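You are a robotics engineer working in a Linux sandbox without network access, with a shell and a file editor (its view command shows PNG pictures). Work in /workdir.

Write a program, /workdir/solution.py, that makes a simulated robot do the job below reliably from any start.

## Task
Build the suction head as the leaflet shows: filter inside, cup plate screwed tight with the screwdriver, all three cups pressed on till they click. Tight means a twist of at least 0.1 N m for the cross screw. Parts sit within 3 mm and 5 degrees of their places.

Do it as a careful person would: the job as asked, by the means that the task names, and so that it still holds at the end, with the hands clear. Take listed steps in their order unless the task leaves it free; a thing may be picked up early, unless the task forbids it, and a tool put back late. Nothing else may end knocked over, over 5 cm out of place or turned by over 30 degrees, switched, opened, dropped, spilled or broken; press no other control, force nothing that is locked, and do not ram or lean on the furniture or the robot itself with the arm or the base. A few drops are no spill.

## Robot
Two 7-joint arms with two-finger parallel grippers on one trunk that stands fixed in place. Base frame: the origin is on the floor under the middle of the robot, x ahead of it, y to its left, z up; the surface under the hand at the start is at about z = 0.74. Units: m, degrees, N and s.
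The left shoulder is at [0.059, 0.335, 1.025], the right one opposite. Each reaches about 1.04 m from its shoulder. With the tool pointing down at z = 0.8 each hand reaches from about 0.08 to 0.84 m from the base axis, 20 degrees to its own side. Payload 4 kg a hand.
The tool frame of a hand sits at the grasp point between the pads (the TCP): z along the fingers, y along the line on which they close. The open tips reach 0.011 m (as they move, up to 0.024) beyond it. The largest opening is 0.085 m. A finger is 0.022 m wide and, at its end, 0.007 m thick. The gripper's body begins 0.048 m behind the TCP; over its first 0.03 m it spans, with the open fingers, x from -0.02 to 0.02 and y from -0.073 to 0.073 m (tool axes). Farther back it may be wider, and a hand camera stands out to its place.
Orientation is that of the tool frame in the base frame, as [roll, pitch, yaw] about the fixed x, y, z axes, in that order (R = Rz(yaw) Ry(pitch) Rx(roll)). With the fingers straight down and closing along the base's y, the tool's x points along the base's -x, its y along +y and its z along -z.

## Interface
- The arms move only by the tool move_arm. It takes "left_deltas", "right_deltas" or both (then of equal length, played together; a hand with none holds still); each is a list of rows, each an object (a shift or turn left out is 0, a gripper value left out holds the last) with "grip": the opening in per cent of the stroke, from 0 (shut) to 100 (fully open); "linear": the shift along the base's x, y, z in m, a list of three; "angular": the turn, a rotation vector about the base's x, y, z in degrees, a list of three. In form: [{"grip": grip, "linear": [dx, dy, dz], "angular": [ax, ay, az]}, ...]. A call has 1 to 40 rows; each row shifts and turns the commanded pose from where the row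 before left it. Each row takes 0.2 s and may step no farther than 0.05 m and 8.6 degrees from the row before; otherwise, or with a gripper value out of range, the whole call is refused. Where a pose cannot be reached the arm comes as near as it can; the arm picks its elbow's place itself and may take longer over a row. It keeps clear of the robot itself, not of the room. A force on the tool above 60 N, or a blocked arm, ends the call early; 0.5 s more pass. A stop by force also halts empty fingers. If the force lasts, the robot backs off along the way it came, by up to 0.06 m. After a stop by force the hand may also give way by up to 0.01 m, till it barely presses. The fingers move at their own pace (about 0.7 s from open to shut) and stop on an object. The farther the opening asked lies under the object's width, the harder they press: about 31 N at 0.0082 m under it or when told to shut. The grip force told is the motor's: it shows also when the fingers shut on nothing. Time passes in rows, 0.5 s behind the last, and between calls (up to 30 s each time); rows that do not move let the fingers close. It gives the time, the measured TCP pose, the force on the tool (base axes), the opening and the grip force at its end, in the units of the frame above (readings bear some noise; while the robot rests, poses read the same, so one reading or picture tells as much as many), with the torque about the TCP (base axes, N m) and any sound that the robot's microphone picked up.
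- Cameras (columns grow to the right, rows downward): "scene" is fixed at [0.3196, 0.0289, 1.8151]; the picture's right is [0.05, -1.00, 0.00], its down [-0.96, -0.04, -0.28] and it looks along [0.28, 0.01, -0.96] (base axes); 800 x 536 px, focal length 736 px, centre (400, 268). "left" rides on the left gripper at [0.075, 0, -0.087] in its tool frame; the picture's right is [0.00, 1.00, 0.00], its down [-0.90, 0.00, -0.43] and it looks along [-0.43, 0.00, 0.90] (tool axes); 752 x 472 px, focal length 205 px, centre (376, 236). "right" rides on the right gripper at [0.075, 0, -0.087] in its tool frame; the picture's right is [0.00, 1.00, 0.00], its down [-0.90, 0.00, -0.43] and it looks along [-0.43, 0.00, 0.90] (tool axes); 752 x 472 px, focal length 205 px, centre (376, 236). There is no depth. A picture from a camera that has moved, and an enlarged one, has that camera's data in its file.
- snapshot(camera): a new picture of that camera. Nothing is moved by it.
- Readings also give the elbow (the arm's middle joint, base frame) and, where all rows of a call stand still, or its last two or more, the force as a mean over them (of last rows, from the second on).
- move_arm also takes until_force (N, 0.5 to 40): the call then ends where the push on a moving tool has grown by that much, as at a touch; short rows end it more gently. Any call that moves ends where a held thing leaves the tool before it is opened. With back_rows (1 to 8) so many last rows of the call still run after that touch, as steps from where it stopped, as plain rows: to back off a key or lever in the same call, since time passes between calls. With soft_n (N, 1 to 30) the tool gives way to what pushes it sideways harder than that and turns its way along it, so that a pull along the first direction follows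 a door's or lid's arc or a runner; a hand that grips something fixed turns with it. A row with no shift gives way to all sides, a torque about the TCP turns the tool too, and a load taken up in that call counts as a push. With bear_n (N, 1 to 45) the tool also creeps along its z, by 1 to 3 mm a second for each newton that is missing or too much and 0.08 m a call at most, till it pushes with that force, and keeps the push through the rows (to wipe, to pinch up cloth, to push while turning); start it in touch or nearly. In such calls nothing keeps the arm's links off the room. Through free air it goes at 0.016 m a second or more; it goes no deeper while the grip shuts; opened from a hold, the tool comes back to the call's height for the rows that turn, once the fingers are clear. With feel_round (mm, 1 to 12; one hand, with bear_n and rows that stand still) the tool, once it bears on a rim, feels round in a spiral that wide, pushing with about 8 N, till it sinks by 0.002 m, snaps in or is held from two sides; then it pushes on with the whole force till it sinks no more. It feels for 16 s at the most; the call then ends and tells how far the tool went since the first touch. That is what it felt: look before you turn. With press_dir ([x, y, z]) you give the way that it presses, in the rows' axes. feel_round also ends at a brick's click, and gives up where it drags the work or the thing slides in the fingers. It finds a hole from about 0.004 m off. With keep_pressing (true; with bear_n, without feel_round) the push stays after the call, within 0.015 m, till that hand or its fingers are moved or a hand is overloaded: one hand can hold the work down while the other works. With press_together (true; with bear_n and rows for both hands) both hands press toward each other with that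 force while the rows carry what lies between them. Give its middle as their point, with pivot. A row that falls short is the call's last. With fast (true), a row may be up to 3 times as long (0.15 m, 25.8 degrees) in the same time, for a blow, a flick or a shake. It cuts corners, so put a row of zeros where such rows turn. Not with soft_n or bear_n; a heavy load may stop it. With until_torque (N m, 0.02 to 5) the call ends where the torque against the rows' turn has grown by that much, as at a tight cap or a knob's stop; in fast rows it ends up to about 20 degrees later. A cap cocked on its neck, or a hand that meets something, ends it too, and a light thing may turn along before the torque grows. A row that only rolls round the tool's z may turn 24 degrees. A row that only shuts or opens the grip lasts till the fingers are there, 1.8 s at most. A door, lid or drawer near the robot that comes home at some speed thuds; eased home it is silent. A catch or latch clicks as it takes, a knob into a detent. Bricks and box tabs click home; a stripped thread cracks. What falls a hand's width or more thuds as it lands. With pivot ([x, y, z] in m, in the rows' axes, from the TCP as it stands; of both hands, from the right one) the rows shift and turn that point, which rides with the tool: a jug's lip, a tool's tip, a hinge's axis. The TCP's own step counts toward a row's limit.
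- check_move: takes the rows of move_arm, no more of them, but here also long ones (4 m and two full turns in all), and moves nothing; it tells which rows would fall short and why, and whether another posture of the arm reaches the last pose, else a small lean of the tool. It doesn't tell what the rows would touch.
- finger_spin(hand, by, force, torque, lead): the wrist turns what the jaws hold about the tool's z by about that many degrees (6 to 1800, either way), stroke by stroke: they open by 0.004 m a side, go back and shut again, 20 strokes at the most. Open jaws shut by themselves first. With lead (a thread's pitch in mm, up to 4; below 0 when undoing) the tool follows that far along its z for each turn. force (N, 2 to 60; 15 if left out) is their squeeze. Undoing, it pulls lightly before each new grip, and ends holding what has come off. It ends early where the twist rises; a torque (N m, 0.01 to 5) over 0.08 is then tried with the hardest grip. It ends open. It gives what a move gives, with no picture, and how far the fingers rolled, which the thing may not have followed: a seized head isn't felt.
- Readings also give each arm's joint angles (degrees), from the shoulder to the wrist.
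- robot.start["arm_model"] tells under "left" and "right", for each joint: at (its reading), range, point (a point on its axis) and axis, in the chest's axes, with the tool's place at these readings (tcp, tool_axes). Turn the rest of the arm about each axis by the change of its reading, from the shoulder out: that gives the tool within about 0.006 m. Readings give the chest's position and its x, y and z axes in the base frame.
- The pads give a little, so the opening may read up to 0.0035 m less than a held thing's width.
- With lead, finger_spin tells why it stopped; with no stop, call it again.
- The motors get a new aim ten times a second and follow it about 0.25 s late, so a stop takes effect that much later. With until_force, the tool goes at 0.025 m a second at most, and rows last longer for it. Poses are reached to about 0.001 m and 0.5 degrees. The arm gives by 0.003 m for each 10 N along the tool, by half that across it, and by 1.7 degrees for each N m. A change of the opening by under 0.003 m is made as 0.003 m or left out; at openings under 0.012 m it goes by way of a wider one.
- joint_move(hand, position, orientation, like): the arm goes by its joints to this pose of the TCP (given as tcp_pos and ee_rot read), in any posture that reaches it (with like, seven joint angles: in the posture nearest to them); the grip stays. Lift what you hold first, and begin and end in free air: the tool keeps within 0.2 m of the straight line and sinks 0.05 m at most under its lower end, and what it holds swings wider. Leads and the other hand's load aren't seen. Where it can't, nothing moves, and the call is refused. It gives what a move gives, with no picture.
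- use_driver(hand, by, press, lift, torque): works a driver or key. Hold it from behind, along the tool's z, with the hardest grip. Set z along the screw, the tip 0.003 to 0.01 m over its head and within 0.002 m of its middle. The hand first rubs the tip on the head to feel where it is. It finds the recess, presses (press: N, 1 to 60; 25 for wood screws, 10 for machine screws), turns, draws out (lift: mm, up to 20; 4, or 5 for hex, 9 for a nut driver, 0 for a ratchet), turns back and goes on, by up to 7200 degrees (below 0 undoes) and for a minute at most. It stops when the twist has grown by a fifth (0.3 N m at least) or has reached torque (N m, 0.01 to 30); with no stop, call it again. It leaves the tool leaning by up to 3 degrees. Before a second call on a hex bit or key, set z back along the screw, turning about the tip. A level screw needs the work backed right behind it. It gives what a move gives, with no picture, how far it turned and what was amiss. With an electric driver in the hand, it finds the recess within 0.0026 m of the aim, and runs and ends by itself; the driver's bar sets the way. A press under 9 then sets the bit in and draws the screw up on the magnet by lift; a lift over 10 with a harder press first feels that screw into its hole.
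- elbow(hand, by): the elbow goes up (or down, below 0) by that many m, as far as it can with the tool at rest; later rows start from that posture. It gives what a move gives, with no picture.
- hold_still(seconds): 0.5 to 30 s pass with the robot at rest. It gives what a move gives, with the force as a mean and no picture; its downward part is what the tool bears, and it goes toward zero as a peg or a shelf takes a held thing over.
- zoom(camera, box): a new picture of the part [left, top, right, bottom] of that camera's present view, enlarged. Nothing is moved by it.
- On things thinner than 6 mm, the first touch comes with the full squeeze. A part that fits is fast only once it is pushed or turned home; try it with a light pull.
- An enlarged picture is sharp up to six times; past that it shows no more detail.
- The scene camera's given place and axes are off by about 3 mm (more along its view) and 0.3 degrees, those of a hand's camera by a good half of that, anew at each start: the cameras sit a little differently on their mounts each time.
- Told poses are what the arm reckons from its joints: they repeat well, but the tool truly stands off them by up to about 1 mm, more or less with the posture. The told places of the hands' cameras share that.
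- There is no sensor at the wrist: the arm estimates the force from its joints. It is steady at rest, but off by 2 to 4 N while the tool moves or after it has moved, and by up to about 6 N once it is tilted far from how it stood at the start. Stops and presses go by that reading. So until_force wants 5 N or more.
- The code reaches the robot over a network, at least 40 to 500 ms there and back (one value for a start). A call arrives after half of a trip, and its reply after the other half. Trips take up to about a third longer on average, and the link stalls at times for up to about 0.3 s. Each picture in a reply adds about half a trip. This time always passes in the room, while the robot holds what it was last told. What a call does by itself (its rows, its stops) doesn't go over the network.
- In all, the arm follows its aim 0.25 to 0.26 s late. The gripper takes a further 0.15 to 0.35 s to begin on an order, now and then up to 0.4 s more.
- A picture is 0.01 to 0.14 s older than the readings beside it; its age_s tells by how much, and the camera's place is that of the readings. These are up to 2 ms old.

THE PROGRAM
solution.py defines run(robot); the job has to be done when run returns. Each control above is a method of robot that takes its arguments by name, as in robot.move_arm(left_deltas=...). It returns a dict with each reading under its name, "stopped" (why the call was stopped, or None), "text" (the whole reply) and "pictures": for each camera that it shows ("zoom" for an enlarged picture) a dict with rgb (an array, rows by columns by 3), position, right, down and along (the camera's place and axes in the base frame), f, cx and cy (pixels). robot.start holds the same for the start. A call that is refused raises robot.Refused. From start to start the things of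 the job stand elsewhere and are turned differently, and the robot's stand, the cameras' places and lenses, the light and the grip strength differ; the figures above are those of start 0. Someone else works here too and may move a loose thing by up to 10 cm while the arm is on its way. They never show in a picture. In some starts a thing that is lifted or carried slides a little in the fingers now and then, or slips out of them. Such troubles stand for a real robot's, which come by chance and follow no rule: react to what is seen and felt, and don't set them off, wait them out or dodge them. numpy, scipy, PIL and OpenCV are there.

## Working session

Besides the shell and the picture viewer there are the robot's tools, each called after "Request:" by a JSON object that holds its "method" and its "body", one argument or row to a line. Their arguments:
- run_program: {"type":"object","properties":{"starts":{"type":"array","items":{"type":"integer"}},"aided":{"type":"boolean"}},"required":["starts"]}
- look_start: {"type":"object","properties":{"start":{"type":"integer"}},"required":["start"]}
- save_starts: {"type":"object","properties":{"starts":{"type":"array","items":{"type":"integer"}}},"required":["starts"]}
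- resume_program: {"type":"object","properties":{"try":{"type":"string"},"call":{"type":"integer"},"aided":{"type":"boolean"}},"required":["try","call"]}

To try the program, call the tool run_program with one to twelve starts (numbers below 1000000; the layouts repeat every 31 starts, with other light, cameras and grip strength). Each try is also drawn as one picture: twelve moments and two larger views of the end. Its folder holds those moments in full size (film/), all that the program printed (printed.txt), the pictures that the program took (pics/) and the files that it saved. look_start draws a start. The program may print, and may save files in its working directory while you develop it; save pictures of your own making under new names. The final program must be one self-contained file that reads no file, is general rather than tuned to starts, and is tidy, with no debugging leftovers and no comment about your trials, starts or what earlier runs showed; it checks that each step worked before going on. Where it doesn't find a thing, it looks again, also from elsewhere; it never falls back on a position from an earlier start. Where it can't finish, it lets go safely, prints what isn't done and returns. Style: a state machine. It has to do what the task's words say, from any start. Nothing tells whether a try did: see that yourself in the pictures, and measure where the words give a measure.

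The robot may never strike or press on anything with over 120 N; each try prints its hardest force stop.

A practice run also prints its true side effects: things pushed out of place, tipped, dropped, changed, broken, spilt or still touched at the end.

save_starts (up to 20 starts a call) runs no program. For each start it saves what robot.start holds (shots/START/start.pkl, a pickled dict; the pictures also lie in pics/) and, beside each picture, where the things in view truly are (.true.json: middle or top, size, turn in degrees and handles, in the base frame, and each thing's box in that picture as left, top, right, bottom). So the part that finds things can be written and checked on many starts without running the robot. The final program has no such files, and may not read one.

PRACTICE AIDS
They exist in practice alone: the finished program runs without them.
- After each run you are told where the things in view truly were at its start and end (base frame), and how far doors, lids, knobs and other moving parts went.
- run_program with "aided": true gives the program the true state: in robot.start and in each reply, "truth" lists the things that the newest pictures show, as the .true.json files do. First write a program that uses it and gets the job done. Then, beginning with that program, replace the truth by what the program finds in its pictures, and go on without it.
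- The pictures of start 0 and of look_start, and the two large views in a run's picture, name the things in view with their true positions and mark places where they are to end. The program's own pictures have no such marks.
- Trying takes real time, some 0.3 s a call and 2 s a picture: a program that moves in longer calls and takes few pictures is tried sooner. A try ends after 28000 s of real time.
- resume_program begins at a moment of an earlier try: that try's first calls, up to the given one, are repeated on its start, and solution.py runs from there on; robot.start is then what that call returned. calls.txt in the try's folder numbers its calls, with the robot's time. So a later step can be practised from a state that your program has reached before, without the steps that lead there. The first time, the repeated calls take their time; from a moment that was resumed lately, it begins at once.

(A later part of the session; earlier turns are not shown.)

```bash
cd /workdir; cat src/20_vision*; cat src/30_arm*
```

```text
# ----------------------------------------------------------------------- vision

SHADES = {"grey": (1 / 3, 1 / 3, 1 / 3), "dark": (-1 / 3, -1 / 3, -1 / 3), "blue": (-1.5, 0, 1.5),
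          "orange": (2, -1.5, -0.5), "red": (3, -3, 0), "green": (-2.5, 5, -2.5), "brass": (1, 1, -2)}


def smooth(image, sigma):
    return cv2.GaussianBlur(image.astype(np.float32), (0, 0), sigma)


def disc(radius):
    return cv2.getStructuringElement(cv2.MORPH_ELLIPSE, (2 * int(round(radius)) + 1,) * 2)


def grown(mask, pixels):
    return cv2.dilate(mask.astype(np.uint8), disc(pixels)) > 0


class View:
    """A picture with its camera. Its colours are scaled so that the table is near 1."""

    def __init__(self, picture, white, error=0.0, hidden=()):
        self.rgb = picture["rgb"].astype(np.float32) / np.float32(white)
        self.position = np.asarray(picture["position"], float) + error
        self.axes = np.array([picture[k] for k in ("right", "down", "along")], float)
        self.f, self.centre = picture["f"], np.array([picture["cx"], picture["cy"]]) - 0.5
        self.size = np.array(self.rgb.shape[1::-1])
        self.hidden = [solid for solid in hidden if self.cover([solid]).any()]
        self.shades = {}

    def shade(self, name):
        """The picture with its colours mixed so that one kind of surface stands out."""
        if name not in self.shades:
            self.shades[name] = self.roughness() if name == "rough" else self.rgb @ np.float32(SHADES[name])
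        return self.shades[name]

    def tint(self, name):
        """Like shade, but the same in light and shadow."""
        return smooth(self.shade(name), 0.8) / (smooth(self.rgb.max(axis=2), 0.8) + 0.06)

    def roughness(self):
        """Fine detail that runs both ways: a screw has it; bare surfaces, shadows and straight edges have not."""
        down, across = np.gradient(smooth(self.shade("grey"), 1.1) - smooth(self.shade("grey"), 2.7))
        a, b, c = (smooth(product, 2) for product in (across * across, across * down, down * down))
        mean, spread = (a + c) / 2, np.hypot((a - c) / 2, b)
        detail = np.sqrt(np.maximum(mean - spread, 0)) - 0.1 * np.sqrt(mean + spread)
        detail = np.maximum(detail - 1.3 * np.median(detail), 0)
        return detail / (detail + 0.0006) * ~self.cover(self.hidden)

    def project(self, points):
        d = (np.asarray(points) - self.position) @ self.axes.T
        return self.centre + self.f * d[..., :2] / np.maximum(d[..., 2:], 0.005)

    def at_height(self, pixel, z):
        ray = np.append((np.asarray(pixel) - self.centre) / self.f, 1) @ self.axes
        return self.position + ray * (z - self.position[2]) / ray[2]

    def scale(self, point):
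        """Pixels per metre at a point."""
        return self.f / max(0.005, (point - self.position) @ self.axes[2])

    @property
    def table_scale(self):
        return self.scale(self.at_height((self.size - 1) / 2, TABLE))

    def shows(self, points, margin=3):
        uv = self.project(points)
        return np.all((uv > margin) & (uv < self.size - 1 - margin), axis=-1)

    def share(self, points):
        """The share of these points that are in the picture and not behind the robot."""
        us, vs = np.clip(self.project(points), 0, self.size - 1).round().astype(int).T
        return float(np.mean(self.shows(points) & ~self.cover(self.hidden)[vs, us]))

    def cover(self, solids):
        """The pixels that these solids cover."""
        mask = np.zeros(self.size[::-1], np.uint8)
        for solid in solids:
            corners = np.clip(self.project(solid), -2e4, 2e4).round().astype(np.int32)
            cv2.fillConvexPoly(mask, cv2.convexHull(corners), 1)
        return mask > 0

    def spots(self, mask, z, least, most):
        """The middles of the mask's blobs whose inner radius lies within bounds, at height z."""
        depth = cv2.distanceTransform(mask.astype(np.uint8), cv2.DIST_L2, 5)
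        peaks = np.argwhere((depth > 0) & (depth == cv2.dilate(depth, np.ones((5, 5)))))
        found, taken = [], []
        for v, u in sorted(peaks, key=lambda p: -depth[p[0], p[1]])[:1500]:
            point = self.at_height((u, v), z)
            radius = depth[v, u] / self.scale(point)
            if radius >= least and all(apart(point, p) > 1.6 * r for p, r in taken):
                taken.append((point, radius))
                if radius <= most:
                    found.append(point)
        return found

    def hull(self, solid):
        """A convex solid's corners on its outline, their pixels, and its edges' outward normals."""
        uv = self.project(solid)
        order = cv2.convexHull(uv.astype(np.float32), returnPoints=False)[:, 0]
        edges = np.roll(uv[order], -1, axis=0) - uv[order]
        keep = np.linalg.norm(edges, axis=1) > 1e-6
        return solid[order][keep], uv[order][keep], unit(edges[keep]) @ [[0, -1], [1, 0]]

    def outline(self, solids, hidden=(), count=160):
        """Points on the visible outline of a union of convex solids, and its normals in the picture."""
        hulls = [self.hull(s) for s in [*solids, *hidden, *self.hidden]]
        points, normals = [], []
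        spans = [np.linalg.norm(np.roll(uv, -1, axis=0) - uv, axis=1) for _, uv, _ in hulls[:len(solids)]]
        spacing = sum(s.sum() for s in spans) / (3 * count)
        for i, span in enumerate(spans):
            corners, _, outward = hulls[i]
            ends = np.cumsum(span)
            way = np.arange(spacing / 2, ends[-1], spacing)
            k = np.searchsorted(ends, way)
            back = ((ends[k] - way) / span[k])[:, None]
            p = back * corners[k] + (1 - back) * np.roll(corners, -1, axis=0)[k]
            uv, free = self.project(p) + 0.1 * outward[k], self.shows(p)
            for j, (_, pixels, sides) in enumerate(hulls):
                if j != i and len(pixels) > 2:
                    free &= (uv @ sides.T - np.sum(pixels * sides, axis=1)).max(axis=1) > 0
            points.append(p[free])
            normals.append(outward[k][free])
        points, normals = np.vstack(points), np.vstack(normals)
        every = max(1, len(points) // count)
        return points[::every], normals[::every]


class Camera:
    """One of the robot's cameras. Its place and error are told in the frame of what carries it."""

    def __init__(self, robot, name, carrier=np.eye(4)):
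        self.robot, self.name = robot, name
        picture = robot.snapshot(camera=name)["pictures"][name]
        directions = np.transpose([picture[k] for k in ("right", "down", "along")])
        self.place = inverse(carrier) @ pose(picture["position"], directions)
        self.f, self.centre = picture["f"], np.array([picture["cx"], picture["cy"]])
        self.size = np.array(picture["rgb"].shape[1::-1])
        self.white, self.error = np.ones(3), np.zeros(3)

    def look(self, point=None, radius=None, carrier=np.eye(4), hidden=()):
        """A new picture: the whole view, or enlarged so that it shows this radius round the point."""
        error = carrier[:3, :3] @ self.error
        if point is None:
            picture = self.robot.snapshot(camera=self.name)["pictures"][self.name]
        else:
            seen = apply(inverse(carrier @ self.place), point - error)
            scale = self.f / max(seen[2], 0.02)
            half = self.size * np.clip(radius * scale / self.size[1], 1 / 12, 1 / 2.02)
            middle = np.clip(self.centre + scale * seen[:2], half, self.size - half)
            corners = np.r_[middle - half, middle + half].tolist()
            picture = self.robot.zoom(camera=self.name, box=corners)["pictures"]["zoom"]
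        return View(picture, self.white, error, hidden)

    def balance(self, view):
        """Takes the commonest colour of a picture, the table's, as white."""
        self.white = self.white * np.median(view.rgb.reshape(-1, 3), axis=0)


class Edges:
    """Tells how well an outline, moved in many ways, lies on the edges of one picture."""

    def __init__(self, view, name, points, normals, doubt):
        self.view, self.points, self.normals, self.signed = view, points, normals, name != "grey"
        scale = view.scale(points.mean(axis=0))
        blur = max(1.1, 0.4 * doubt * scale, 0.0007 * scale if name == "rough" else 0)
        uv = view.project(points)
        border = 3 * (doubt * scale + blur) + 4
        self.corner = np.maximum(uv.min(axis=0) - border, 0).astype(int)
        right, bottom = (uv.max(axis=0) + border).astype(int)
        part = smooth(view.shade(name)[self.corner[1]:bottom, self.corner[0]:right], blur)
        self.slopes = np.dstack(np.gradient(part)[::-1]).astype(np.float32) * np.float32(2.5 * np.hypot(blur, 1.3))

    def strength(self, points):
        uv = (self.view.project(points) - self.corner).astype(np.float32)
        slope = cv2.remap(self.slopes, uv[..., 0], uv[..., 1], cv2.INTER_CUBIC)
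        across = -np.sum(slope * self.normals, axis=-1)
        along = slope[..., 0] * self.normals[:, 1] - slope[..., 1] * self.normals[:, 0]
        edge = np.maximum((across if self.signed else np.abs(across)) - 0.7 * np.abs(along), 0)
        return edge / (edge + 0.25)


def fit(views, looks, T, shift, twist=(0, 0, 0), frame=np.eye(3), hidden=(), rounds=4, tries=160):
    """Moves a model from pose T till its outlines lie on the edges of the pictures.

    looks is a list of (shade name, solids). shift and twist tell how far the pose may be off
    along and about the axes of frame. Returns the pose and its quality, from 0 to 1.
    """
    random = np.random.default_rng(0)
    leeway = np.r_[shift, np.radians(twist)]
    size = max(np.linalg.norm(s, axis=1).max() for _, solids in looks for s in solids)
    mean, spread, quality = np.zeros(6), np.diag((leeway > 0) * 1.0), 0.0

    def placed(x):
        change = np.atleast_2d(x) * leeway
        return Rotation.from_rotvec(change[:, 3:] @ frame.T).as_matrix() @ T[:3, :3], origin(T) + change[:, :3] @ frame.T

    doubt = max(max(shift), 0.5 * size * leeway[3:].max())
    for _ in range(rounds):
        now = pose(*[a[0] for a in placed(mean)][::-1])
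        edges = []
        for view, (name, solids) in itertools.product(views, looks):
            points, normals = view.outline(moved(now, solids), hidden)
            if len(points) >= 12:
                edges.append((Edges(view, name, points, normals, doubt), apply(inverse(now), points)))
        if not edges:
            return T, 0.0
        for _ in range(4):
            x = np.clip(mean + random.standard_normal((tries, 6)) @ spread, -3, 3)
            x[0] = mean
            R, p = placed(x)
            marks = np.mean([e.strength(local @ R.transpose(0, 2, 1) + p[:, None]).mean(axis=1) for e, local in edges], 0)
            best = x[np.argsort(-marks * (1 - 0.006 * np.sum(x ** 2, axis=1)))[:tries // 8]]
            values, vectors = np.linalg.eigh(np.cov(best.T) + np.outer(best.mean(0) - mean, best.mean(0) - mean) / 2)
            mean, spread, quality = best.mean(axis=0), (vectors * np.sqrt(np.maximum(values, 0))).T, marks.max()
        doubt /= 3
        spread = 1.3 * spread + np.diag(leeway > 0) * 0.3 * doubt / max(max(shift), 1e-4)
    return pose(*[a[0] for a in placed(mean)][::-1]), float(quality)



def best_fit(starts, fit_from, enough):
    """The best result of fitting from one pose after the other, till a result is good enough."""
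    best = starts[0], 0.0
    for T in starts:
        best = max(best, fit_from(T), key=lambda result: result[1])
        if best[1] > enough:
            break
    return best

# ------------------------------------------------------------------------- arms

STROKE = 0.085
UPPER_ARM, FOREARM, WRIST = 0.4208, 0.3143, 0.3095
PAD_HALF_WIDTH, PAD_CORNER = 0.0109, 0.0047

# The way along which a hand draws back (x, y, yaw), as far as it takes to clear the scene camera's view.
RETREAT = ((0.28, 0.55, 90), (0.114, 0.68, 130), (-0.105, 0.644, 165))


def fingertip(opening):
    """How far the fingertips reach beyond the TCP."""
    return 0.024 - 0.057 * (1 - np.sqrt(1 - (opening / 0.114 - 0.088) ** 2))


def pad(opening):
    """The outline of a finger's pad, halfway between the fingers in the tool frame."""
    tip, arc = fingertip(opening), np.radians(np.linspace(0, 90, 7))
    half = np.column_stack([PAD_HALF_WIDTH - PAD_CORNER * (1 - np.cos(arc)), 0 * arc, tip - PAD_CORNER * (1 - np.sin(arc))])
    half = np.vstack([[PAD_HALF_WIDTH, 0, tip - 0.0372], half])
    return np.vstack([half, half[::-1] * [-1, 1, 1]])


def hand_boxes(opening):
    """The hand as boxes (low corner, high corner) in the tool frame: six of the fingers, then the rest."""
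    tip, w = fingertip(opening), opening / 2
    fingers = [((-0.011, w, tip - 0.006), (0.011, w + 0.0075, tip)),
               ((-0.0115, w, tip - 0.034), (0.0115, w + 0.014, tip - 0.006)),
               ((-0.02, w, tip - 0.058), (0.02, w + 0.032, tip - 0.034))]
    fingers += [((a[0], -b[1], a[2]), (b[0], -a[1], b[2])) for a, b in fingers]
    knuckles = max(0.063, w + 0.031)
    return np.array(fingers + [((-0.02, -knuckles, -0.095), (0.02, knuckles, min(tip - 0.052, -0.03))),
                               ((-0.046, -0.044, -0.15), (0.046, 0.044, -0.076)),
                               ((0.04, -0.02, -0.125), (0.1, 0.02, -0.078)),
                               ((-0.07, -0.05, -0.2), (0.085, 0.05, -0.135)),
                               ((-0.05, -0.05, -0.36), (0.05, 0.05, -0.2))])


@functools.lru_cache
def hand_points(opening):
    """Points all over the hand's surface, in the tool frame."""
    points = []
    for low, high in hand_boxes(opening):
        spacing = 0.003 + 0.07 * (0.024 - high[2])
        lines = [np.linspace(a, b, int((b - a) / spacing) + 2) for a, b in zip(low, high)]
        grid = np.stack(np.meshgrid(*lines), axis=-1).reshape(-1, 3)
        points.append(grid[np.any(np.isclose(grid, low) | np.isclose(grid, high), axis=1)])
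    points, outline = np.vstack(points), pad(opening)[:8]
    at_tips = points[:, 2] > outline[1, 2]
    width = np.interp(points[at_tips, 2], outline[:, 2], outline[:, 0])
    points[at_tips, 0] = np.clip(points[at_tips, 0], -width, width)
    return points


def eased(steps):
    """The shares of a way of so many steps, row by row, with a gentle start and end."""
    n = int(np.ceil(steps)) + 2
    pace = np.minimum(2.5, np.minimum(np.arange(1, n + 1), np.arange(n, 0, -1)))
    return np.cumsum(pace) / pace.sum()


class Arm:
    """One arm: its readings, its camera, and its load in the tool frame."""

    def __init__(self, robot, name, readings):
        self.robot, self.name, self.readings = robot, name, readings
        self.side = 1 if name == "left" else -1
        self.shoulder = np.array([0.059, 0.335 * self.side, 1.025])
        self.retreat = [pose([x, y * self.side, 0.95], tool_axes(yaw * self.side)) for x, y, yaw in RETREAT]
        self.parking = 0
        self.camera = Camera(robot, name, self.pose)
        self.load, self.at_rest, self.clicks = None, True, 0

    def read(self, key):
        return self.readings[f"{self.name}_{key}"]

    @property
    def pose(self):
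        return pose(self.read("tcp_pos"), Rotation.from_euler("xyz", self.read("ee_rot"), degrees=True).as_matrix())

    @property
    def opening(self):
        return self.read("opening")

    @property
    def parked(self):
        return near(self.pose, self.retreat[self.parking], 0.01, 5)

    @property
    def flipped(self):
        """Whether the shoulder has turned over, which leaves its first joint too little room."""
        return self.read("joint angles")[1] < 0

    @property
    def held(self):
        """The load in the base frame."""
        return Thing(self.load.kind, self.pose @ self.load.pose)

    @property
    def solids(self):
        """Hulls round the parts of the hand, the six of the fingers first, and round the arm's links."""
        joints, cube = [self.shoulder, self.read("elbow"), origin(backed(self.pose, WRIST))], box(*[(-0.055, 0.055)] * 3)
        return moved(self.pose, [box(*corners.T) for corners in hand_boxes(self.opening)]) \
            + [np.vstack([a + cube, b + cube]) for a, b in zip(joints, joints[1:])]

    def points(self):
        """Points all over the hand and its load, in the tool frame."""
        return np.vstack([hand_points(round(self.opening, 3)), *(self.load.solids if self.load else [])])

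    # Reach

    def posture(self, T):
        """For a tool pose: the arm's stretch, the wrist's bend and roll, and the yaw that centres the last joint."""
        way = origin(T) - WRIST * T[:3, 2] - self.shoulder
        stretch = np.linalg.norm(way)
        dip = np.arccos(np.clip((stretch ** 2 + FOREARM ** 2 - UPPER_ARM ** 2) / (2 * stretch * FOREARM), -1, 1))
        forearm = turn([-way[1], way[0], 0], np.degrees(dip)) @ way
        roll = wrap(bearing(swing(T[:3, 2], -Z) @ forearm) - bearing(way))
        return stretch, angle(forearm, T[:3, 2]), roll, bearing(way) + roll + 163 * self.side

    def strain(self, T):
        """How awkward a tool pose is for this arm: 0 if easy, infinite if out of reach."""
        stretch, bend, roll, middle = self.posture(T)
        last_joint = abs(wrap(yaw_and_lean(T[:3, :3])[0] - middle))
        if not (0.3 < stretch < 0.724 and 22 < bend < 114 and abs(roll) < 125 and last_joint < 155):
            return np.inf
        return sum(max(0, excess) for excess in ((stretch - 0.69) / 0.015, (45 - bend) / 10, (bend - 100) / 7,
                                                 (abs(roll) - 90) / 15, (last_joint - 115) / 15))

    def within_reach(self, T):
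        """The pose, drawn level toward the shoulder as far as the arm's length asks."""
        way = origin(backed(T, WRIST)) - self.shoulder
        excess = np.hypot(*way[:2]) - np.sqrt(0.722 ** 2 - way[2] ** 2)
        return shifted(T, -max(0, excess) * unit(way * [1, 1, 0]))

    def path(self, goals, step=0.04, turn_step=7.0):
        """Poses in short steps from the hand's pose through the goals; long turns go the way that the last joint allows."""
        poses, T = [], self.pose
        for goal in goals:
            (yaw, lean), (new_yaw, new_lean) = yaw_and_lean(T[:3, :3]), yaw_and_lean(goal[:3, :3])
            spin, way = wrap(new_yaw - yaw), origin(goal) - origin(T)
            if abs(spin) > 5 or np.linalg.norm(way) > 0.1:
                middle, new_middle = self.posture(T)[3], self.posture(goal)[3]
                spin = new_middle + wrap(new_yaw - new_middle) - middle - wrap(yaw - middle)
            steps = max(np.linalg.norm(way) / step, (abs(spin) + np.linalg.norm(new_lean - lean)) / turn_step)
            if steps > 1e-3:
                poses += [pose(origin(T) + k * way, tool_axes(yaw + k * spin, lean + k * (new_lean - lean)))
                          for k in eased(steps)]
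            T = goal
        return poses or [T]

    def rows(self, poses):
        return [{"linear": (origin(b) - origin(a)).tolist(), "angular": rotation_vector(b[:3, :3] @ a[:3, :3].T).tolist()}
                for a, b in zip([self.pose] + poses, poses)]

    def can_follow(self, goals):
        """Asks the robot whether the whole way through the goals is in reach."""
        poses = self.path(goals)
        poses = poses[::-1][::len(poses) // 40 + 1][::-1]
        try:
            reply = self.robot.check_move(**{self.name + "_deltas": self.rows(poses)})
        except self.robot.Refused:
            return False
        return "every row is in reach" in reply["text"]

    # Moves

    def call(self, tool, **arguments):
        try:
            reply = getattr(self.robot, tool)(**arguments)
        except self.robot.Refused as refusal:
            raise Setback(f"the robot refused {tool}: {refusal}")
        self.readings.update(reply)
        self.at_rest = tool == "hold_still"
        self.clicks += "snap" in reply["text"].partition("heard")[2]
        if self.load and (self.opening < 0.002 or "left the tool" in (reply["stopped"] or "")):
            name, self.load = self.load.kind.name, None
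            raise Setback(f"the {name} slipped out of the {self.name} hand")
        return reply

    def play(self, rows, **options):
        return self.call("move_arm", **{self.name + "_deltas": rows}, **options)

    def move(self, *goals, step=0.04, turn_step=7.0, **options):
        """Moves through the goals; returns why it was stopped, or None."""
        poses = self.path(goals, step, turn_step)
        for first in range(0, len(poses), 40):
            part = poses[first:first + 40]
            stop = self.play(self.rows(part), **options)["stopped"]
            if not stop and not options and not near(self.pose, part[-1], 0.005, 3):
                stop = self.play(self.rows(self.path(part[-1:], step, turn_step)[:40]))["stopped"]
            if stop or not near(self.pose, part[-1], 0.01, 4):
                return stop or "it fell short"
        return None

    def go(self, *goals, **options):
        stop = self.move(*goals, **options)
        if stop:
            raise Setback(f"the {self.name} hand was stopped: {stop}")

    def rest(self):
        if not self.at_rest:
            self.call("hold_still", seconds=0.6)

    def go_exactly(self, goal):
        """Goes to a nearby pose, and again while the hand comes to rest beside it."""
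        for _ in range(3):
            self.rest()
            if near(self.pose, goal, 0.0003, 0.3):
                break
            self.go(goal, step=0.01, turn_step=4)

    def lift(self, height, step=0.015):
        self.go(self.within_reach(raised(self.pose, height)), step=step)
        self.rest()

    def lower(self, depth, force=6.0, step=0.002):
        """Goes down gently; returns whether the hand or its load touched something on the way."""
        return bool(self.move(raised(self.pose, -depth), step=step, until_force=force))

    def press(self, lowest):
        """Pushes down ever harder, till something clicks or the hand sinks to the lowest height; then eases off."""
        clicks, aim = self.clicks, origin(self.pose)[2]
        while self.clicks == clicks and self.read("wrist_force")[2] < 32 and aim + 0.03 > origin(self.pose)[2] > lowest:
            self.play([{"linear": [0, 0, -0.002]}] * 2 + [{}])
            aim -= 0.004
        self.play([{"linear": [0, 0, (origin(self.pose)[2] - aim) / 4]}] * 4)

    def twist(self, point, axis, degrees, pace):
        """Presses along an axis and turns clockwise about it; returns whether the twist rose and stopped it."""
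        step = pose(point, turn(axis, -pace)) @ pose(-point)
        for done in np.arange(0, degrees, 30 * pace):
            count = min(30, round((degrees - done) / pace))
            poses = [np.linalg.matrix_power(step, k + 1) @ self.pose for k in range(count)]
            stop = self.play(self.rows(poses), bear_n=10, press_dir=(-axis).tolist(), until_torque=0.4)["stopped"]
            if stop and "torque" not in stop:
                raise Setback(f"the {self.name} hand was stopped: {stop}")
            if stop:
                return True
        return False

    def grip(self, opening):
        self.play([{"grip": float(np.clip(100 * opening / STROKE, 0, 100))}])

    def let_go(self, opening):
        self.load = None
        self.grip(opening)
        self.rest()

    # Looks

    def look(self, point=None, radius=None):
        self.rest()
        return self.camera.look(point, radius, self.pose, self.solids[:7])

    def unwind(self):
        """Takes the arm by its joints into its working posture, over the table's near side."""
        self.call("joint_move", hand=self.name, position=[0.36, 0.24 * self.side, 0.95],
                  orientation=[180, 0, wrap(180 + 30 * self.side)], like=[-10, 18, -30, 120, 15, 45, 115])

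    def calibrate(self):
        """Learns the table's colour and, from the open fingers' outline, where the camera truly sits."""
        self.grip(STROKE)
        self.lift(-0.09, step=0.03)
        self.camera.balance(self.look(apply(self.pose, [0.05, 0, 0.1]), 0.05))
        pads = [np.vstack([pad(STROKE) + side * y * Y for y in (0.0425, 0.049)]) for side in (1, -1)]
        results = []
        for _ in range(2):
            self.go(shifted(self.pose, 0.09 * self.side * Y))
            self.rest()
            view = self.camera.look(origin(self.pose), 0.05, self.pose)
            seen, quality = fit([view], [("dark", pads)], self.pose, (0.002, 0.002, 0.003), frame=self.pose[:3, :3], rounds=5)
            results.append((quality, origin(inverse(self.pose) @ seen)))
        quality, offset = max(results, key=lambda result: result[0])
        if quality < 0.25:
            raise Setback(f"the {self.name} camera does not show the fingers")
        self.camera.error = self.camera.error - offset
```

```bash
cd /workdir; cat src/40_bench*
```

```text
# -------------------------------------------------------------------- the bench

class Relief:
    """Maps of what stands on the table, and of the roofs under which a hand may creep."""
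    CORNER, CELL, SHAPE = np.array([0.05, -0.7]), 0.001, (1100, 1500)
    MARGINS, SKY = (0.001, 0.003, 0.006, 0.012), 2.0

    def __init__(self, standing, roofs):
        ground = [(solid, solid[:, 2].max() - TABLE) for solid in standing]
        self.layers = {"ground": ground, "top": ground + [(solid, solid[:, 2].max() - TABLE) for solid in roofs],
                       "roof": [(solid, self.SKY - solid[:, 2].min()) for solid in roofs]}
        self.maps = {}

    def cells(self, points):
        return ((points[..., :2] - self.CORNER) / self.CELL).round().astype(np.int32)

    def most(self, layer, points, margin):
        """The greatest value of a layer within the margin round each point."""
        if (layer, margin) not in self.maps:
            image = np.zeros(self.SHAPE, np.float32)
            for solid, value in sorted(self.layers[layer], key=lambda entry: entry[1]):
                cv2.fillConvexPoly(image, cv2.convexHull(self.cells(solid)[:, ::-1].copy()), float(max(0, value)))
            self.maps[layer, margin] = cv2.dilate(image, disc(margin / self.CELL))
        cells = np.clip(self.cells(points), 0, np.array(self.SHAPE) - 1)
        return self.maps[layer, margin][cells[..., 0], cells[..., 1]]

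    def height(self, points, margin):
        return TABLE + self.most("top", points, margin)

    def free(self, points, margin, creeping):
        """Which of the points keep this margin from all that stands on the table."""
        z = points[..., 2] + 1e-4
        free = z >= self.height(points, margin)
        if creeping:
            free |= (z >= TABLE + self.most("ground", points, margin)) & (z < self.SKY - self.most("roof", points, margin) - margin)
        return free

    def roofed(self, points, margin):
        """Those of the points that lie lower than the housing's top and within the margin of a roof."""
        low = points[points[:, 2] < TABLE + HOUSING_TOP - margin]
        return low[self.most("roof", low, margin) > 0]

    def lift(self, points, clearance):
        """How far the points have to rise to clear all that stands near them."""
        return float((self.height(points, self.MARGINS[-1]) + clearance - points[:, 2]).max())

    def share(self, thing, eye):
        """The share of a thing that can be seen from the eye."""
        points = np.vstack(thing.solids)[::5]
        rays = points + np.arange(0.006, 0.15, 0.002)[:, None, None] * unit(eye - points)
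        return float(np.mean(self.free(rays, self.MARGINS[0], True).all(axis=0)))

    def room(self, points, creeping=False):
        """The widest of the margins that all the points keep."""
        return max(itertools.takewhile(lambda margin: self.free(points, margin, creeping).all(), self.MARGINS), default=0.0)


def best_place(view, tint, marks, gaps, z, xs, ys, yaws):
    """The level pose at which the marks show this tint and the gaps do not, and how well."""
    image, best = np.clip(view.tint(tint), 0, 0.8), (pose(), -1.0)
    grid = np.stack([*np.meshgrid(xs, ys), np.full((len(ys), len(xs)), z)], axis=-1)

    def mean_at(points):
        pixels = [view.project(grid + p).astype(np.float32) for p in points]
        return np.mean([cv2.remap(image, uv[..., 0], uv[..., 1], cv2.INTER_LINEAR) for uv in pixels], axis=0)

    for yaw in yaws:
        match = mean_at(marks @ turn(Z, yaw).T) - mean_at(gaps @ turn(Z, yaw).T)
        if match.max() > best[1]:
            best = pose(grid[np.unravel_index(match.argmax(), match.shape)], turn(Z, yaw)), float(match.max())
    return best


def likely_poses(views, tint, marks, around, reach, doubt, face_up):
    """Of many random poses near a point, those at which the marks show this tint most in all the pictures."""
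    R = Rotation.random(int(8e7 * reach ** 2), 0).as_matrix()
    R = R[R[:, 2, 2] > 0] if face_up else R
    places = around + np.random.default_rng(0).uniform(-reach, reach, (len(R), 3))
    points, votes = marks @ R.transpose(0, 2, 1) + places[:, None], 0
    for view in views:
        image, scale = np.clip(view.tint(tint), 0, 1), view.scale(around)
        image = smooth(image, 0.6 * doubt * scale) - smooth(image, 2.5 * doubt * scale)
        pixels = np.clip(view.project(points), 0, view.size - 1).astype(int)
        votes = votes + image[pixels[..., 1], pixels[..., 0]].mean(axis=1)
    return [pose(places[i], R[i]) for i in np.argsort(-votes)[:200]]


def onto_roughness(screw, view, reach):
    """The screw, slid level to where it covers the most roughness; that amount is its quality."""
    scale, inside = view.scale(screw.middle), view.cover(screw.solids).astype(np.uint8)
    if not inside.any():
        return Thing(SCREW, screw.pose, 0.0)
    (u, v, width, height), r = cv2.boundingRect(inside), int(reach * scale)
    image = np.pad(view.shade("rough"), r)[v:v + height + 2 * r, u:u + width + 2 * r] - np.float32(0.45)
    sums = cv2.matchTemplate(image, np.float32(inside[v:v + height, u:u + width]), cv2.TM_CCORR)
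    _, most, _, pixel = cv2.minMaxLoc(sums)
    there = view.at_height(view.project(screw.middle) + pixel - r, screw.middle[2])
    return Thing(SCREW, shifted(screw.pose, there - screw.middle), most / (6e-5 * scale ** 2))


def contrast(screw, view, bare):
    """How much rougher a screw's pixels are than those round them; it counts less in front of known things."""
    image, scale, inside = view.shade("rough"), view.scale(screw.middle), view.cover(screw.solids)
    if not inside.any():
        return 0.0
    around = grown(inside, 0.006 * scale) & ~grown(inside, 0.0015 * scale)
    return float(image[inside].mean() - image[around].mean()) * min(1.0, 0.5 + bare[inside].mean())


def ranked(things, before):
    """Fitted things, the best first; in doubt a thing lies or stands as it was seen before."""
    return sorted(things, key=lambda t: -t.quality - (0.08 if before and abs(before.axis[2] - t.axis[2]) < 0.5 else 0))


def find_housing(view):
    """The pose of the housing's top, known by its red seal and its holes."""
    T, match = best_place(view, "red", ring(0.0222, 0, n=16), np.vstack([ring(r, 0, n=8) for r in (0.015, 0.029)]),
                          TABLE + HOUSING_TOP, np.arange(0.35, 0.8, 0.0015), np.arange(-0.35, 0.45, 0.0015), [0])
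    if match < 0.15:
        raise Setback("the housing is not to be seen")
    return fit([view], [("red", SEAL), ("dark", TAPPED_HOLES)], T, (0.002, 0.002, 0), (0, 0, 2), rounds=5)[0]


def find_leaflet(view):
    T, match = best_place(view, "blue", LEAFLET_PRINT, LEAFLET_PRINT + 0.025 * Y, TABLE,
                          np.arange(0.7, 1.1, 0.004), np.arange(-0.4, 0.55, 0.004), np.arange(-24, 25, 3))
    if match < 0.3:
        raise Setback("the leaflet is not to be seen")
    return T


class Bench:
    """What is known of the work place: the fixtures, the head so far, and the loose things."""
    LEAST_QUALITY = {AIR_FILTER: 0.45, CUP_PLATE: 0.45, SCREW: 0.37, SUCTION_CUP: 0.45, DRIVER: 0.35}

    def __init__(self, housing, leaflet):
        self.housing, self.leaflet = housing, leaflet
        self.mounted, self.loose, self.misses = [], [], []

    def all(self, kind):
        return [thing for thing in self.loose if thing.kind is kind]

    def built_in(self, kind):
        return [thing for thing in self.mounted if thing.kind is kind]

    def unseen(self, kind):
        return kind.count - len(self.built_in(kind)) - len(self.all(kind))

    def forget(self, thing):
        self.loose = [other for other in self.loose if other is not thing]

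    def note(self, thing):
        """Lists a thing that fits its picture, in place of one at its spot or else of the one seen longest ago."""
        if thing.quality < self.LEAST_QUALITY[thing.kind]:
            return False
        for other in self.all(thing.kind):
            if apart(other.middle, thing.middle) < 0.6 * thing.kind.radius:
                self.forget(other)
        self.loose.append(thing)
        if self.unseen(thing.kind) < 0:
            self.forget(self.all(thing.kind)[0])
        return True

    def seats(self, kind):
        """The poses in which the parts of a kind belong; the screws as they stand before they are driven."""
        places = {AIR_FILTER: [-FILTER_DEPTH * Z], CUP_PLATE: [0 * Z], SCREW: SCREW_HOLES, SUCTION_CUP: NIPPLES + CUP_SEAT * Z}
        return [self.housing @ pose(place) for place in places[kind]]

    def free_seats(self, kind):
        return [seat for seat in self.seats(kind)
                if all(apart(origin(seat), thing.middle) > 0.02 for thing in self.built_in(kind))]

    def fixtures(self):
        return moved(self.housing, BASE_PLATE + BOLTS + POST + RACK + PEGS) + moved(self.leaflet, LEAFLET)

    def head(self):
        return moved(self.housing, HOUSING + INLET) + [s for thing in self.mounted for s in thing.solids]

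    def relief(self, without=None, more_roofs=()):
        loose = [s for thing in self.loose if thing is not without for s in thing.solids]
        return Relief(self.fixtures() + loose, [*self.head(), *more_roofs])

    def tops(self, kind):
        """The solids on which a thing may rest: the low ones, and those of the head."""
        if not self.built_in(CUP_PLATE):
            head = HOUSING
        else:
            head = TRIANGLE + BOSS + [ring(0.002, LOOSE_CUP, c) for c in NIPPLES if kind is SUCTION_CUP]
        return moved(self.housing, BASE_PLATE + RACK), moved(self.housing, head)

    def floors(self, kind, point):
        """The levels on which a thing may rest at this place."""
        def inside(solid):
            return cv2.pointPolygonTest(cv2.convexHull(solid[:, :2].astype(np.float32)), point[:2].tolist(), True)

        low, high = self.tops(kind)
        leeway = 0.002 if kind is SCREW else 0.006
        levels = {round(solid[:, 2].max(), 4) for solid in low + high if inside(solid) > -leeway}
        return levels if any(inside(solid) > leeway for solid in low) else levels | {TABLE}

    def footings(self, kind, view, point):
        """Where a thing may rest that seems to be at this point over the table."""
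        height, pixel = point[2] - TABLE, view.project(point)
        levels = {round(solid[:, 2].max(), 4) for tops in self.tops(kind) for solid in tops} | {TABLE}
        feet = {level: view.at_height(pixel, level + height) - height * Z for level in sorted(levels)}
        return [foot for level, foot in feet.items() if level in self.floors(kind, foot)]

    def on_table(self, point):
        return np.all(np.abs(point - origin(self.housing))[:2] < TABLE_HALF)

    def bare(self, view):
        """The pixels that show the table, the low fixtures or the head's level tops, away from all else."""
        low, high = self.tops(SCREW)
        details = RACK_HOLES + (PLATE_HOLES + PIN_HOLE if self.built_in(CUP_PLATE) else TAPPED_HOLES + SEAL + PIN)
        solids = self.fixtures() + self.head() + moved(raised(self.housing, 1e-4), details) \
            + [s for thing in self.loose if thing.kind is not SCREW for s in thing.solids]
        bare = np.ones(view.size[::-1], bool)
        for solid in sorted(solids, key=lambda s: s[:, 2].max()):
            bare[view.cover([solid])] = any(np.array_equal(solid, top) for top in low)
            if any(np.array_equal(solid, top) for top in high):
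                bare[view.cover([solid[solid[:, 2] > solid[:, 2].max() - 1e-4]])] = True
        return ~grown(~bare | view.cover(view.hidden), 0.0025 * view.table_scale)

    def recognise(self, kind, view, guesses, doubt, before=None):
        """The resting thing that fits the picture best. A guess is a footing and a hint of the direction."""
        if kind is SCREW:
            return self.recognise_screw([view], [foot for foot, _ in guesses], before)
        poses = [before.pose] if before else []
        for foot, hint in guesses:
            if kind in (AIR_FILTER, SUCTION_CUP):
                poses += [kind.standing(foot)] + [kind.lying(foot, a) for a in range(0, 360, 45)]
            if kind is SUCTION_CUP:
                poses.append(kind.upended(foot))
            if kind is CUP_PLATE:
                poses += [kind.standing(foot, hint + a) for a in (0, 120, 240)]
            if kind is DRIVER:
                poses.append(kind.lying(foot, hint))
        twist = 3 if kind in (CUP_PLATE, DRIVER) else 15
        rough = ranked([self.refit(Thing(kind, T), view, doubt, twist, 3, 64) for T in poses], before)
        best = ranked([self.refit(thing, view, doubt / 2, twist / 3) for thing in rough[:3]], before)[0]
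        return best if view.share(np.vstack(best.solids)) > 0.6 else Thing(kind, best.pose, 0.0)

    def recognise_screw(self, views, feet, before=None):
        """The screw near one of the footings that fits the pictures best; from several sides it may be seen to lean."""
        def joined(screws):
            places = np.array([origin(screw.pose) for screw in screws])
            agreement = 0.04 * (len(screws) - 1) - 15 * np.linalg.norm(places.std(axis=0))
            return Thing(SCREW, pose(places.mean(axis=0), screws[0].pose[:3, :3]), np.mean([s.quality for s in screws]) + agreement)

        def rated(screw, view, bare):
            screw = self.refit(onto_roughness(screw, view, 0.002), view, 0.001, 7, 3, 100)
            leans = screw.lies and abs(angle(screw.axis, -Z) - 90 - SCREW.slope) > 1
            floats = all(abs(screw.floor - floor) > 0.002 for floor in self.floors(SCREW, screw.middle))
            shown = min(view.share(np.vstack(screw.solids)), head.share(screw, view.position), 0.5)
            quality = shown * (screw.quality + contrast(screw, view, bare))
            return Thing(SCREW, screw.pose, quality - (0.02 if leans else 0.08 * floats))

        head, poses = Relief([], self.head()), [before.pose] if before else []
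        for foot in feet:
            poses += [SCREW.standing(foot), SCREW.upended(foot)] + [SCREW.lying(foot, a) for a in range(0, 360, 20)]
            if len(views) > 1:
                poses += [SCREW.leaning(foot, a, slope) for a in range(0, 360, 20) for slope in (-50, -25, 45)]
        rough = ranked([joined([onto_roughness(Thing(SCREW, T), view, 0.009) for view in views]) for T in poses], before)
        grounds = [(view, self.bare(view)) for view in views]
        return ranked([joined([rated(screw, *g) for g in grounds]) for screw in rough[:6 * len(views)]], before)[0]

    def recognise_leaning(self, level, views):
        """The thing, tilted any way, that fits pictures from several sides best; level is how it seemed to rest."""
        kind, to_middle = level.kind, pose(level.kind.length / 2 * Z)
        if kind is SCREW:
            floors = set().union(*(self.floors(kind, level.middle + offset) for offset in probing(0.007, 1)))
            return self.recognise_screw(views, [np.append(level.middle[:2], floor) for floor in floors])
        looks = [(name, moved(inverse(to_middle), solids)) for name, solids in kind.looks]
        name, solids = ("green", moved(inverse(to_middle), GREEN_ENDS)) if kind is DRIVER else looks[0]
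        marks, doubt = np.array([solid.mean(axis=0) for solid in solids]), min(kind.radius / 4, 0.007)
        starts = likely_poses(views, name, marks, level.middle, min(kind.radius, 0.07), doubt, kind in (CUP_PLATE, AIR_FILTER))
        leeway = np.array([[doubt] * 3, [min(15, np.degrees(doubt / kind.radius) * 1.5)] * 3])
        rough = sorted((fit(views, looks, T, *leeway, rounds=2, tries=64) for T in starts), key=lambda r: -r[1])
        T, quality = max((fit(views, looks, T, *leeway / 2, rounds=5) for T, _ in rough[:8]), key=lambda r: r[1])
        return self.settled(Thing(kind, T @ inverse(to_middle), quality))

    def settled(self, thing):
        """Heights are hard to measure: a thing that was fitted as nearly resting level does so."""
        kind, ends = thing.kind, np.outer([0, thing.kind.length], Z)
        degrees, distance = (14, 0.007) if kind is DRIVER else (3, 0.004)
        for floor in self.floors(kind, thing.middle):
            foot, yaw = np.append(thing.middle[:2], floor), bearing(thing.pose[:3, 0])
            for T in (kind.lying(foot, bearing(thing.axis)), kind.standing(foot, yaw), kind.upended(foot)):
                if angle(T[:3, 2], thing.axis) < degrees and np.abs(apply(T - thing.pose, ends)).max() < distance:
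                    return Thing(kind, T, thing.quality)
        return thing

    def refit(self, thing, view, doubt, twist, rounds=4, tries=160):
        """Fits a thing that rests on a level surface anew."""
        kind, looks = thing.kind, thing.kind.looks
        if kind is not CUP_PLATE and not thing.lies:
            return Thing(kind, *fit([view], looks, thing.pose, (doubt, doubt, 0), rounds=rounds, tries=tries))
        to_middle = pose(kind.length / 2 * Z)
        looks = [(name, moved(inverse(to_middle), solids)) for name, solids in looks]
        frame = axes(Z, X if thing.upright else thing.axis)
        T, quality = fit([view], looks, thing.pose @ to_middle, (doubt, doubt, 0),
                         (0, twist / 2 if kind is SUCTION_CUP else 0, twist), frame, rounds=rounds, tries=tries)
        return Thing(kind, T @ inverse(to_middle), quality)

    def coloured_spots(self, view, passed_over):
        """What may be a filter, plate, cup or screwdriver in a picture: its kind and guesses of its place."""
        known = [s for thing in self.built_in(SUCTION_CUP) + passed_over for s in thing.solids]
        free = ~grown(view.cover(known + view.hidden + moved(self.leaflet, LEAFLET)), 3)

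        def spots(mask, height, least, most):
            return [p for p in view.spots(mask & free, TABLE + height, least, most) if self.on_table(p)][:6]

        rack = grown(view.cover(moved(self.housing, RACK + PEGS)), 5)
        warm = view.tint("orange") > np.where(rack, 0.72, 0.3)
        brass = spots((view.tint("brass") > 0.35) & ~rack, 0.015, 0.004, 0.013)
        green = spots(view.tint("green") > 0.4, 0.017, 0.005, 0.02)
        found = [(SUCTION_CUP, [(p, None)]) for p in spots(view.tint("blue") > 0.5, 0.028, 0.009, 0.03)]
        found += [(AIR_FILTER, [(p, None)]) for p in spots(warm, 0.025, 0.011, 0.026)]
        found.append((CUP_PLATE, [((a + b) / 2 + 0.029 * np.cross(Z, unit(b - a)), bearing(b - a) - 90)
                                  for a, b in itertools.permutations(brass, 2) if 0.07 < apart(a, b) < 0.12]))
        found.append((DRIVER, [(a - 0.012 * unit(b - a), bearing(b - a))
                               for a, b in itertools.permutations(green, 2) if abs(apart(a, b) - 0.079) < 0.012]))
        found = [(kind, [(foot, hint) for point, hint in guesses for foot in self.footings(kind, view, point)])
                 for kind, guesses in found if len(self.built_in(kind)) < kind.count]
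        return [(kind, guesses) for kind, guesses in found if guesses]

    def small_marks(self, view):
        """For each rough spot in an enlarged picture, the strongest first: the footings of a screw that may lie there."""
        marks = smooth(view.shade("rough") ** 20 * self.bare(view), 0.003 * view.table_scale)
        peaks = np.argwhere((marks == cv2.dilate(marks, disc(0.006 * view.table_scale))) & (marks > 0.03))
        points = [view.at_height((u, v), TABLE + 0.004) for v, u in sorted(peaks, key=lambda p: -marks[p[0], p[1]])]
        return [feet for point in points if self.on_table(point) and (feet := self.footings(SCREW, view, point))]
```

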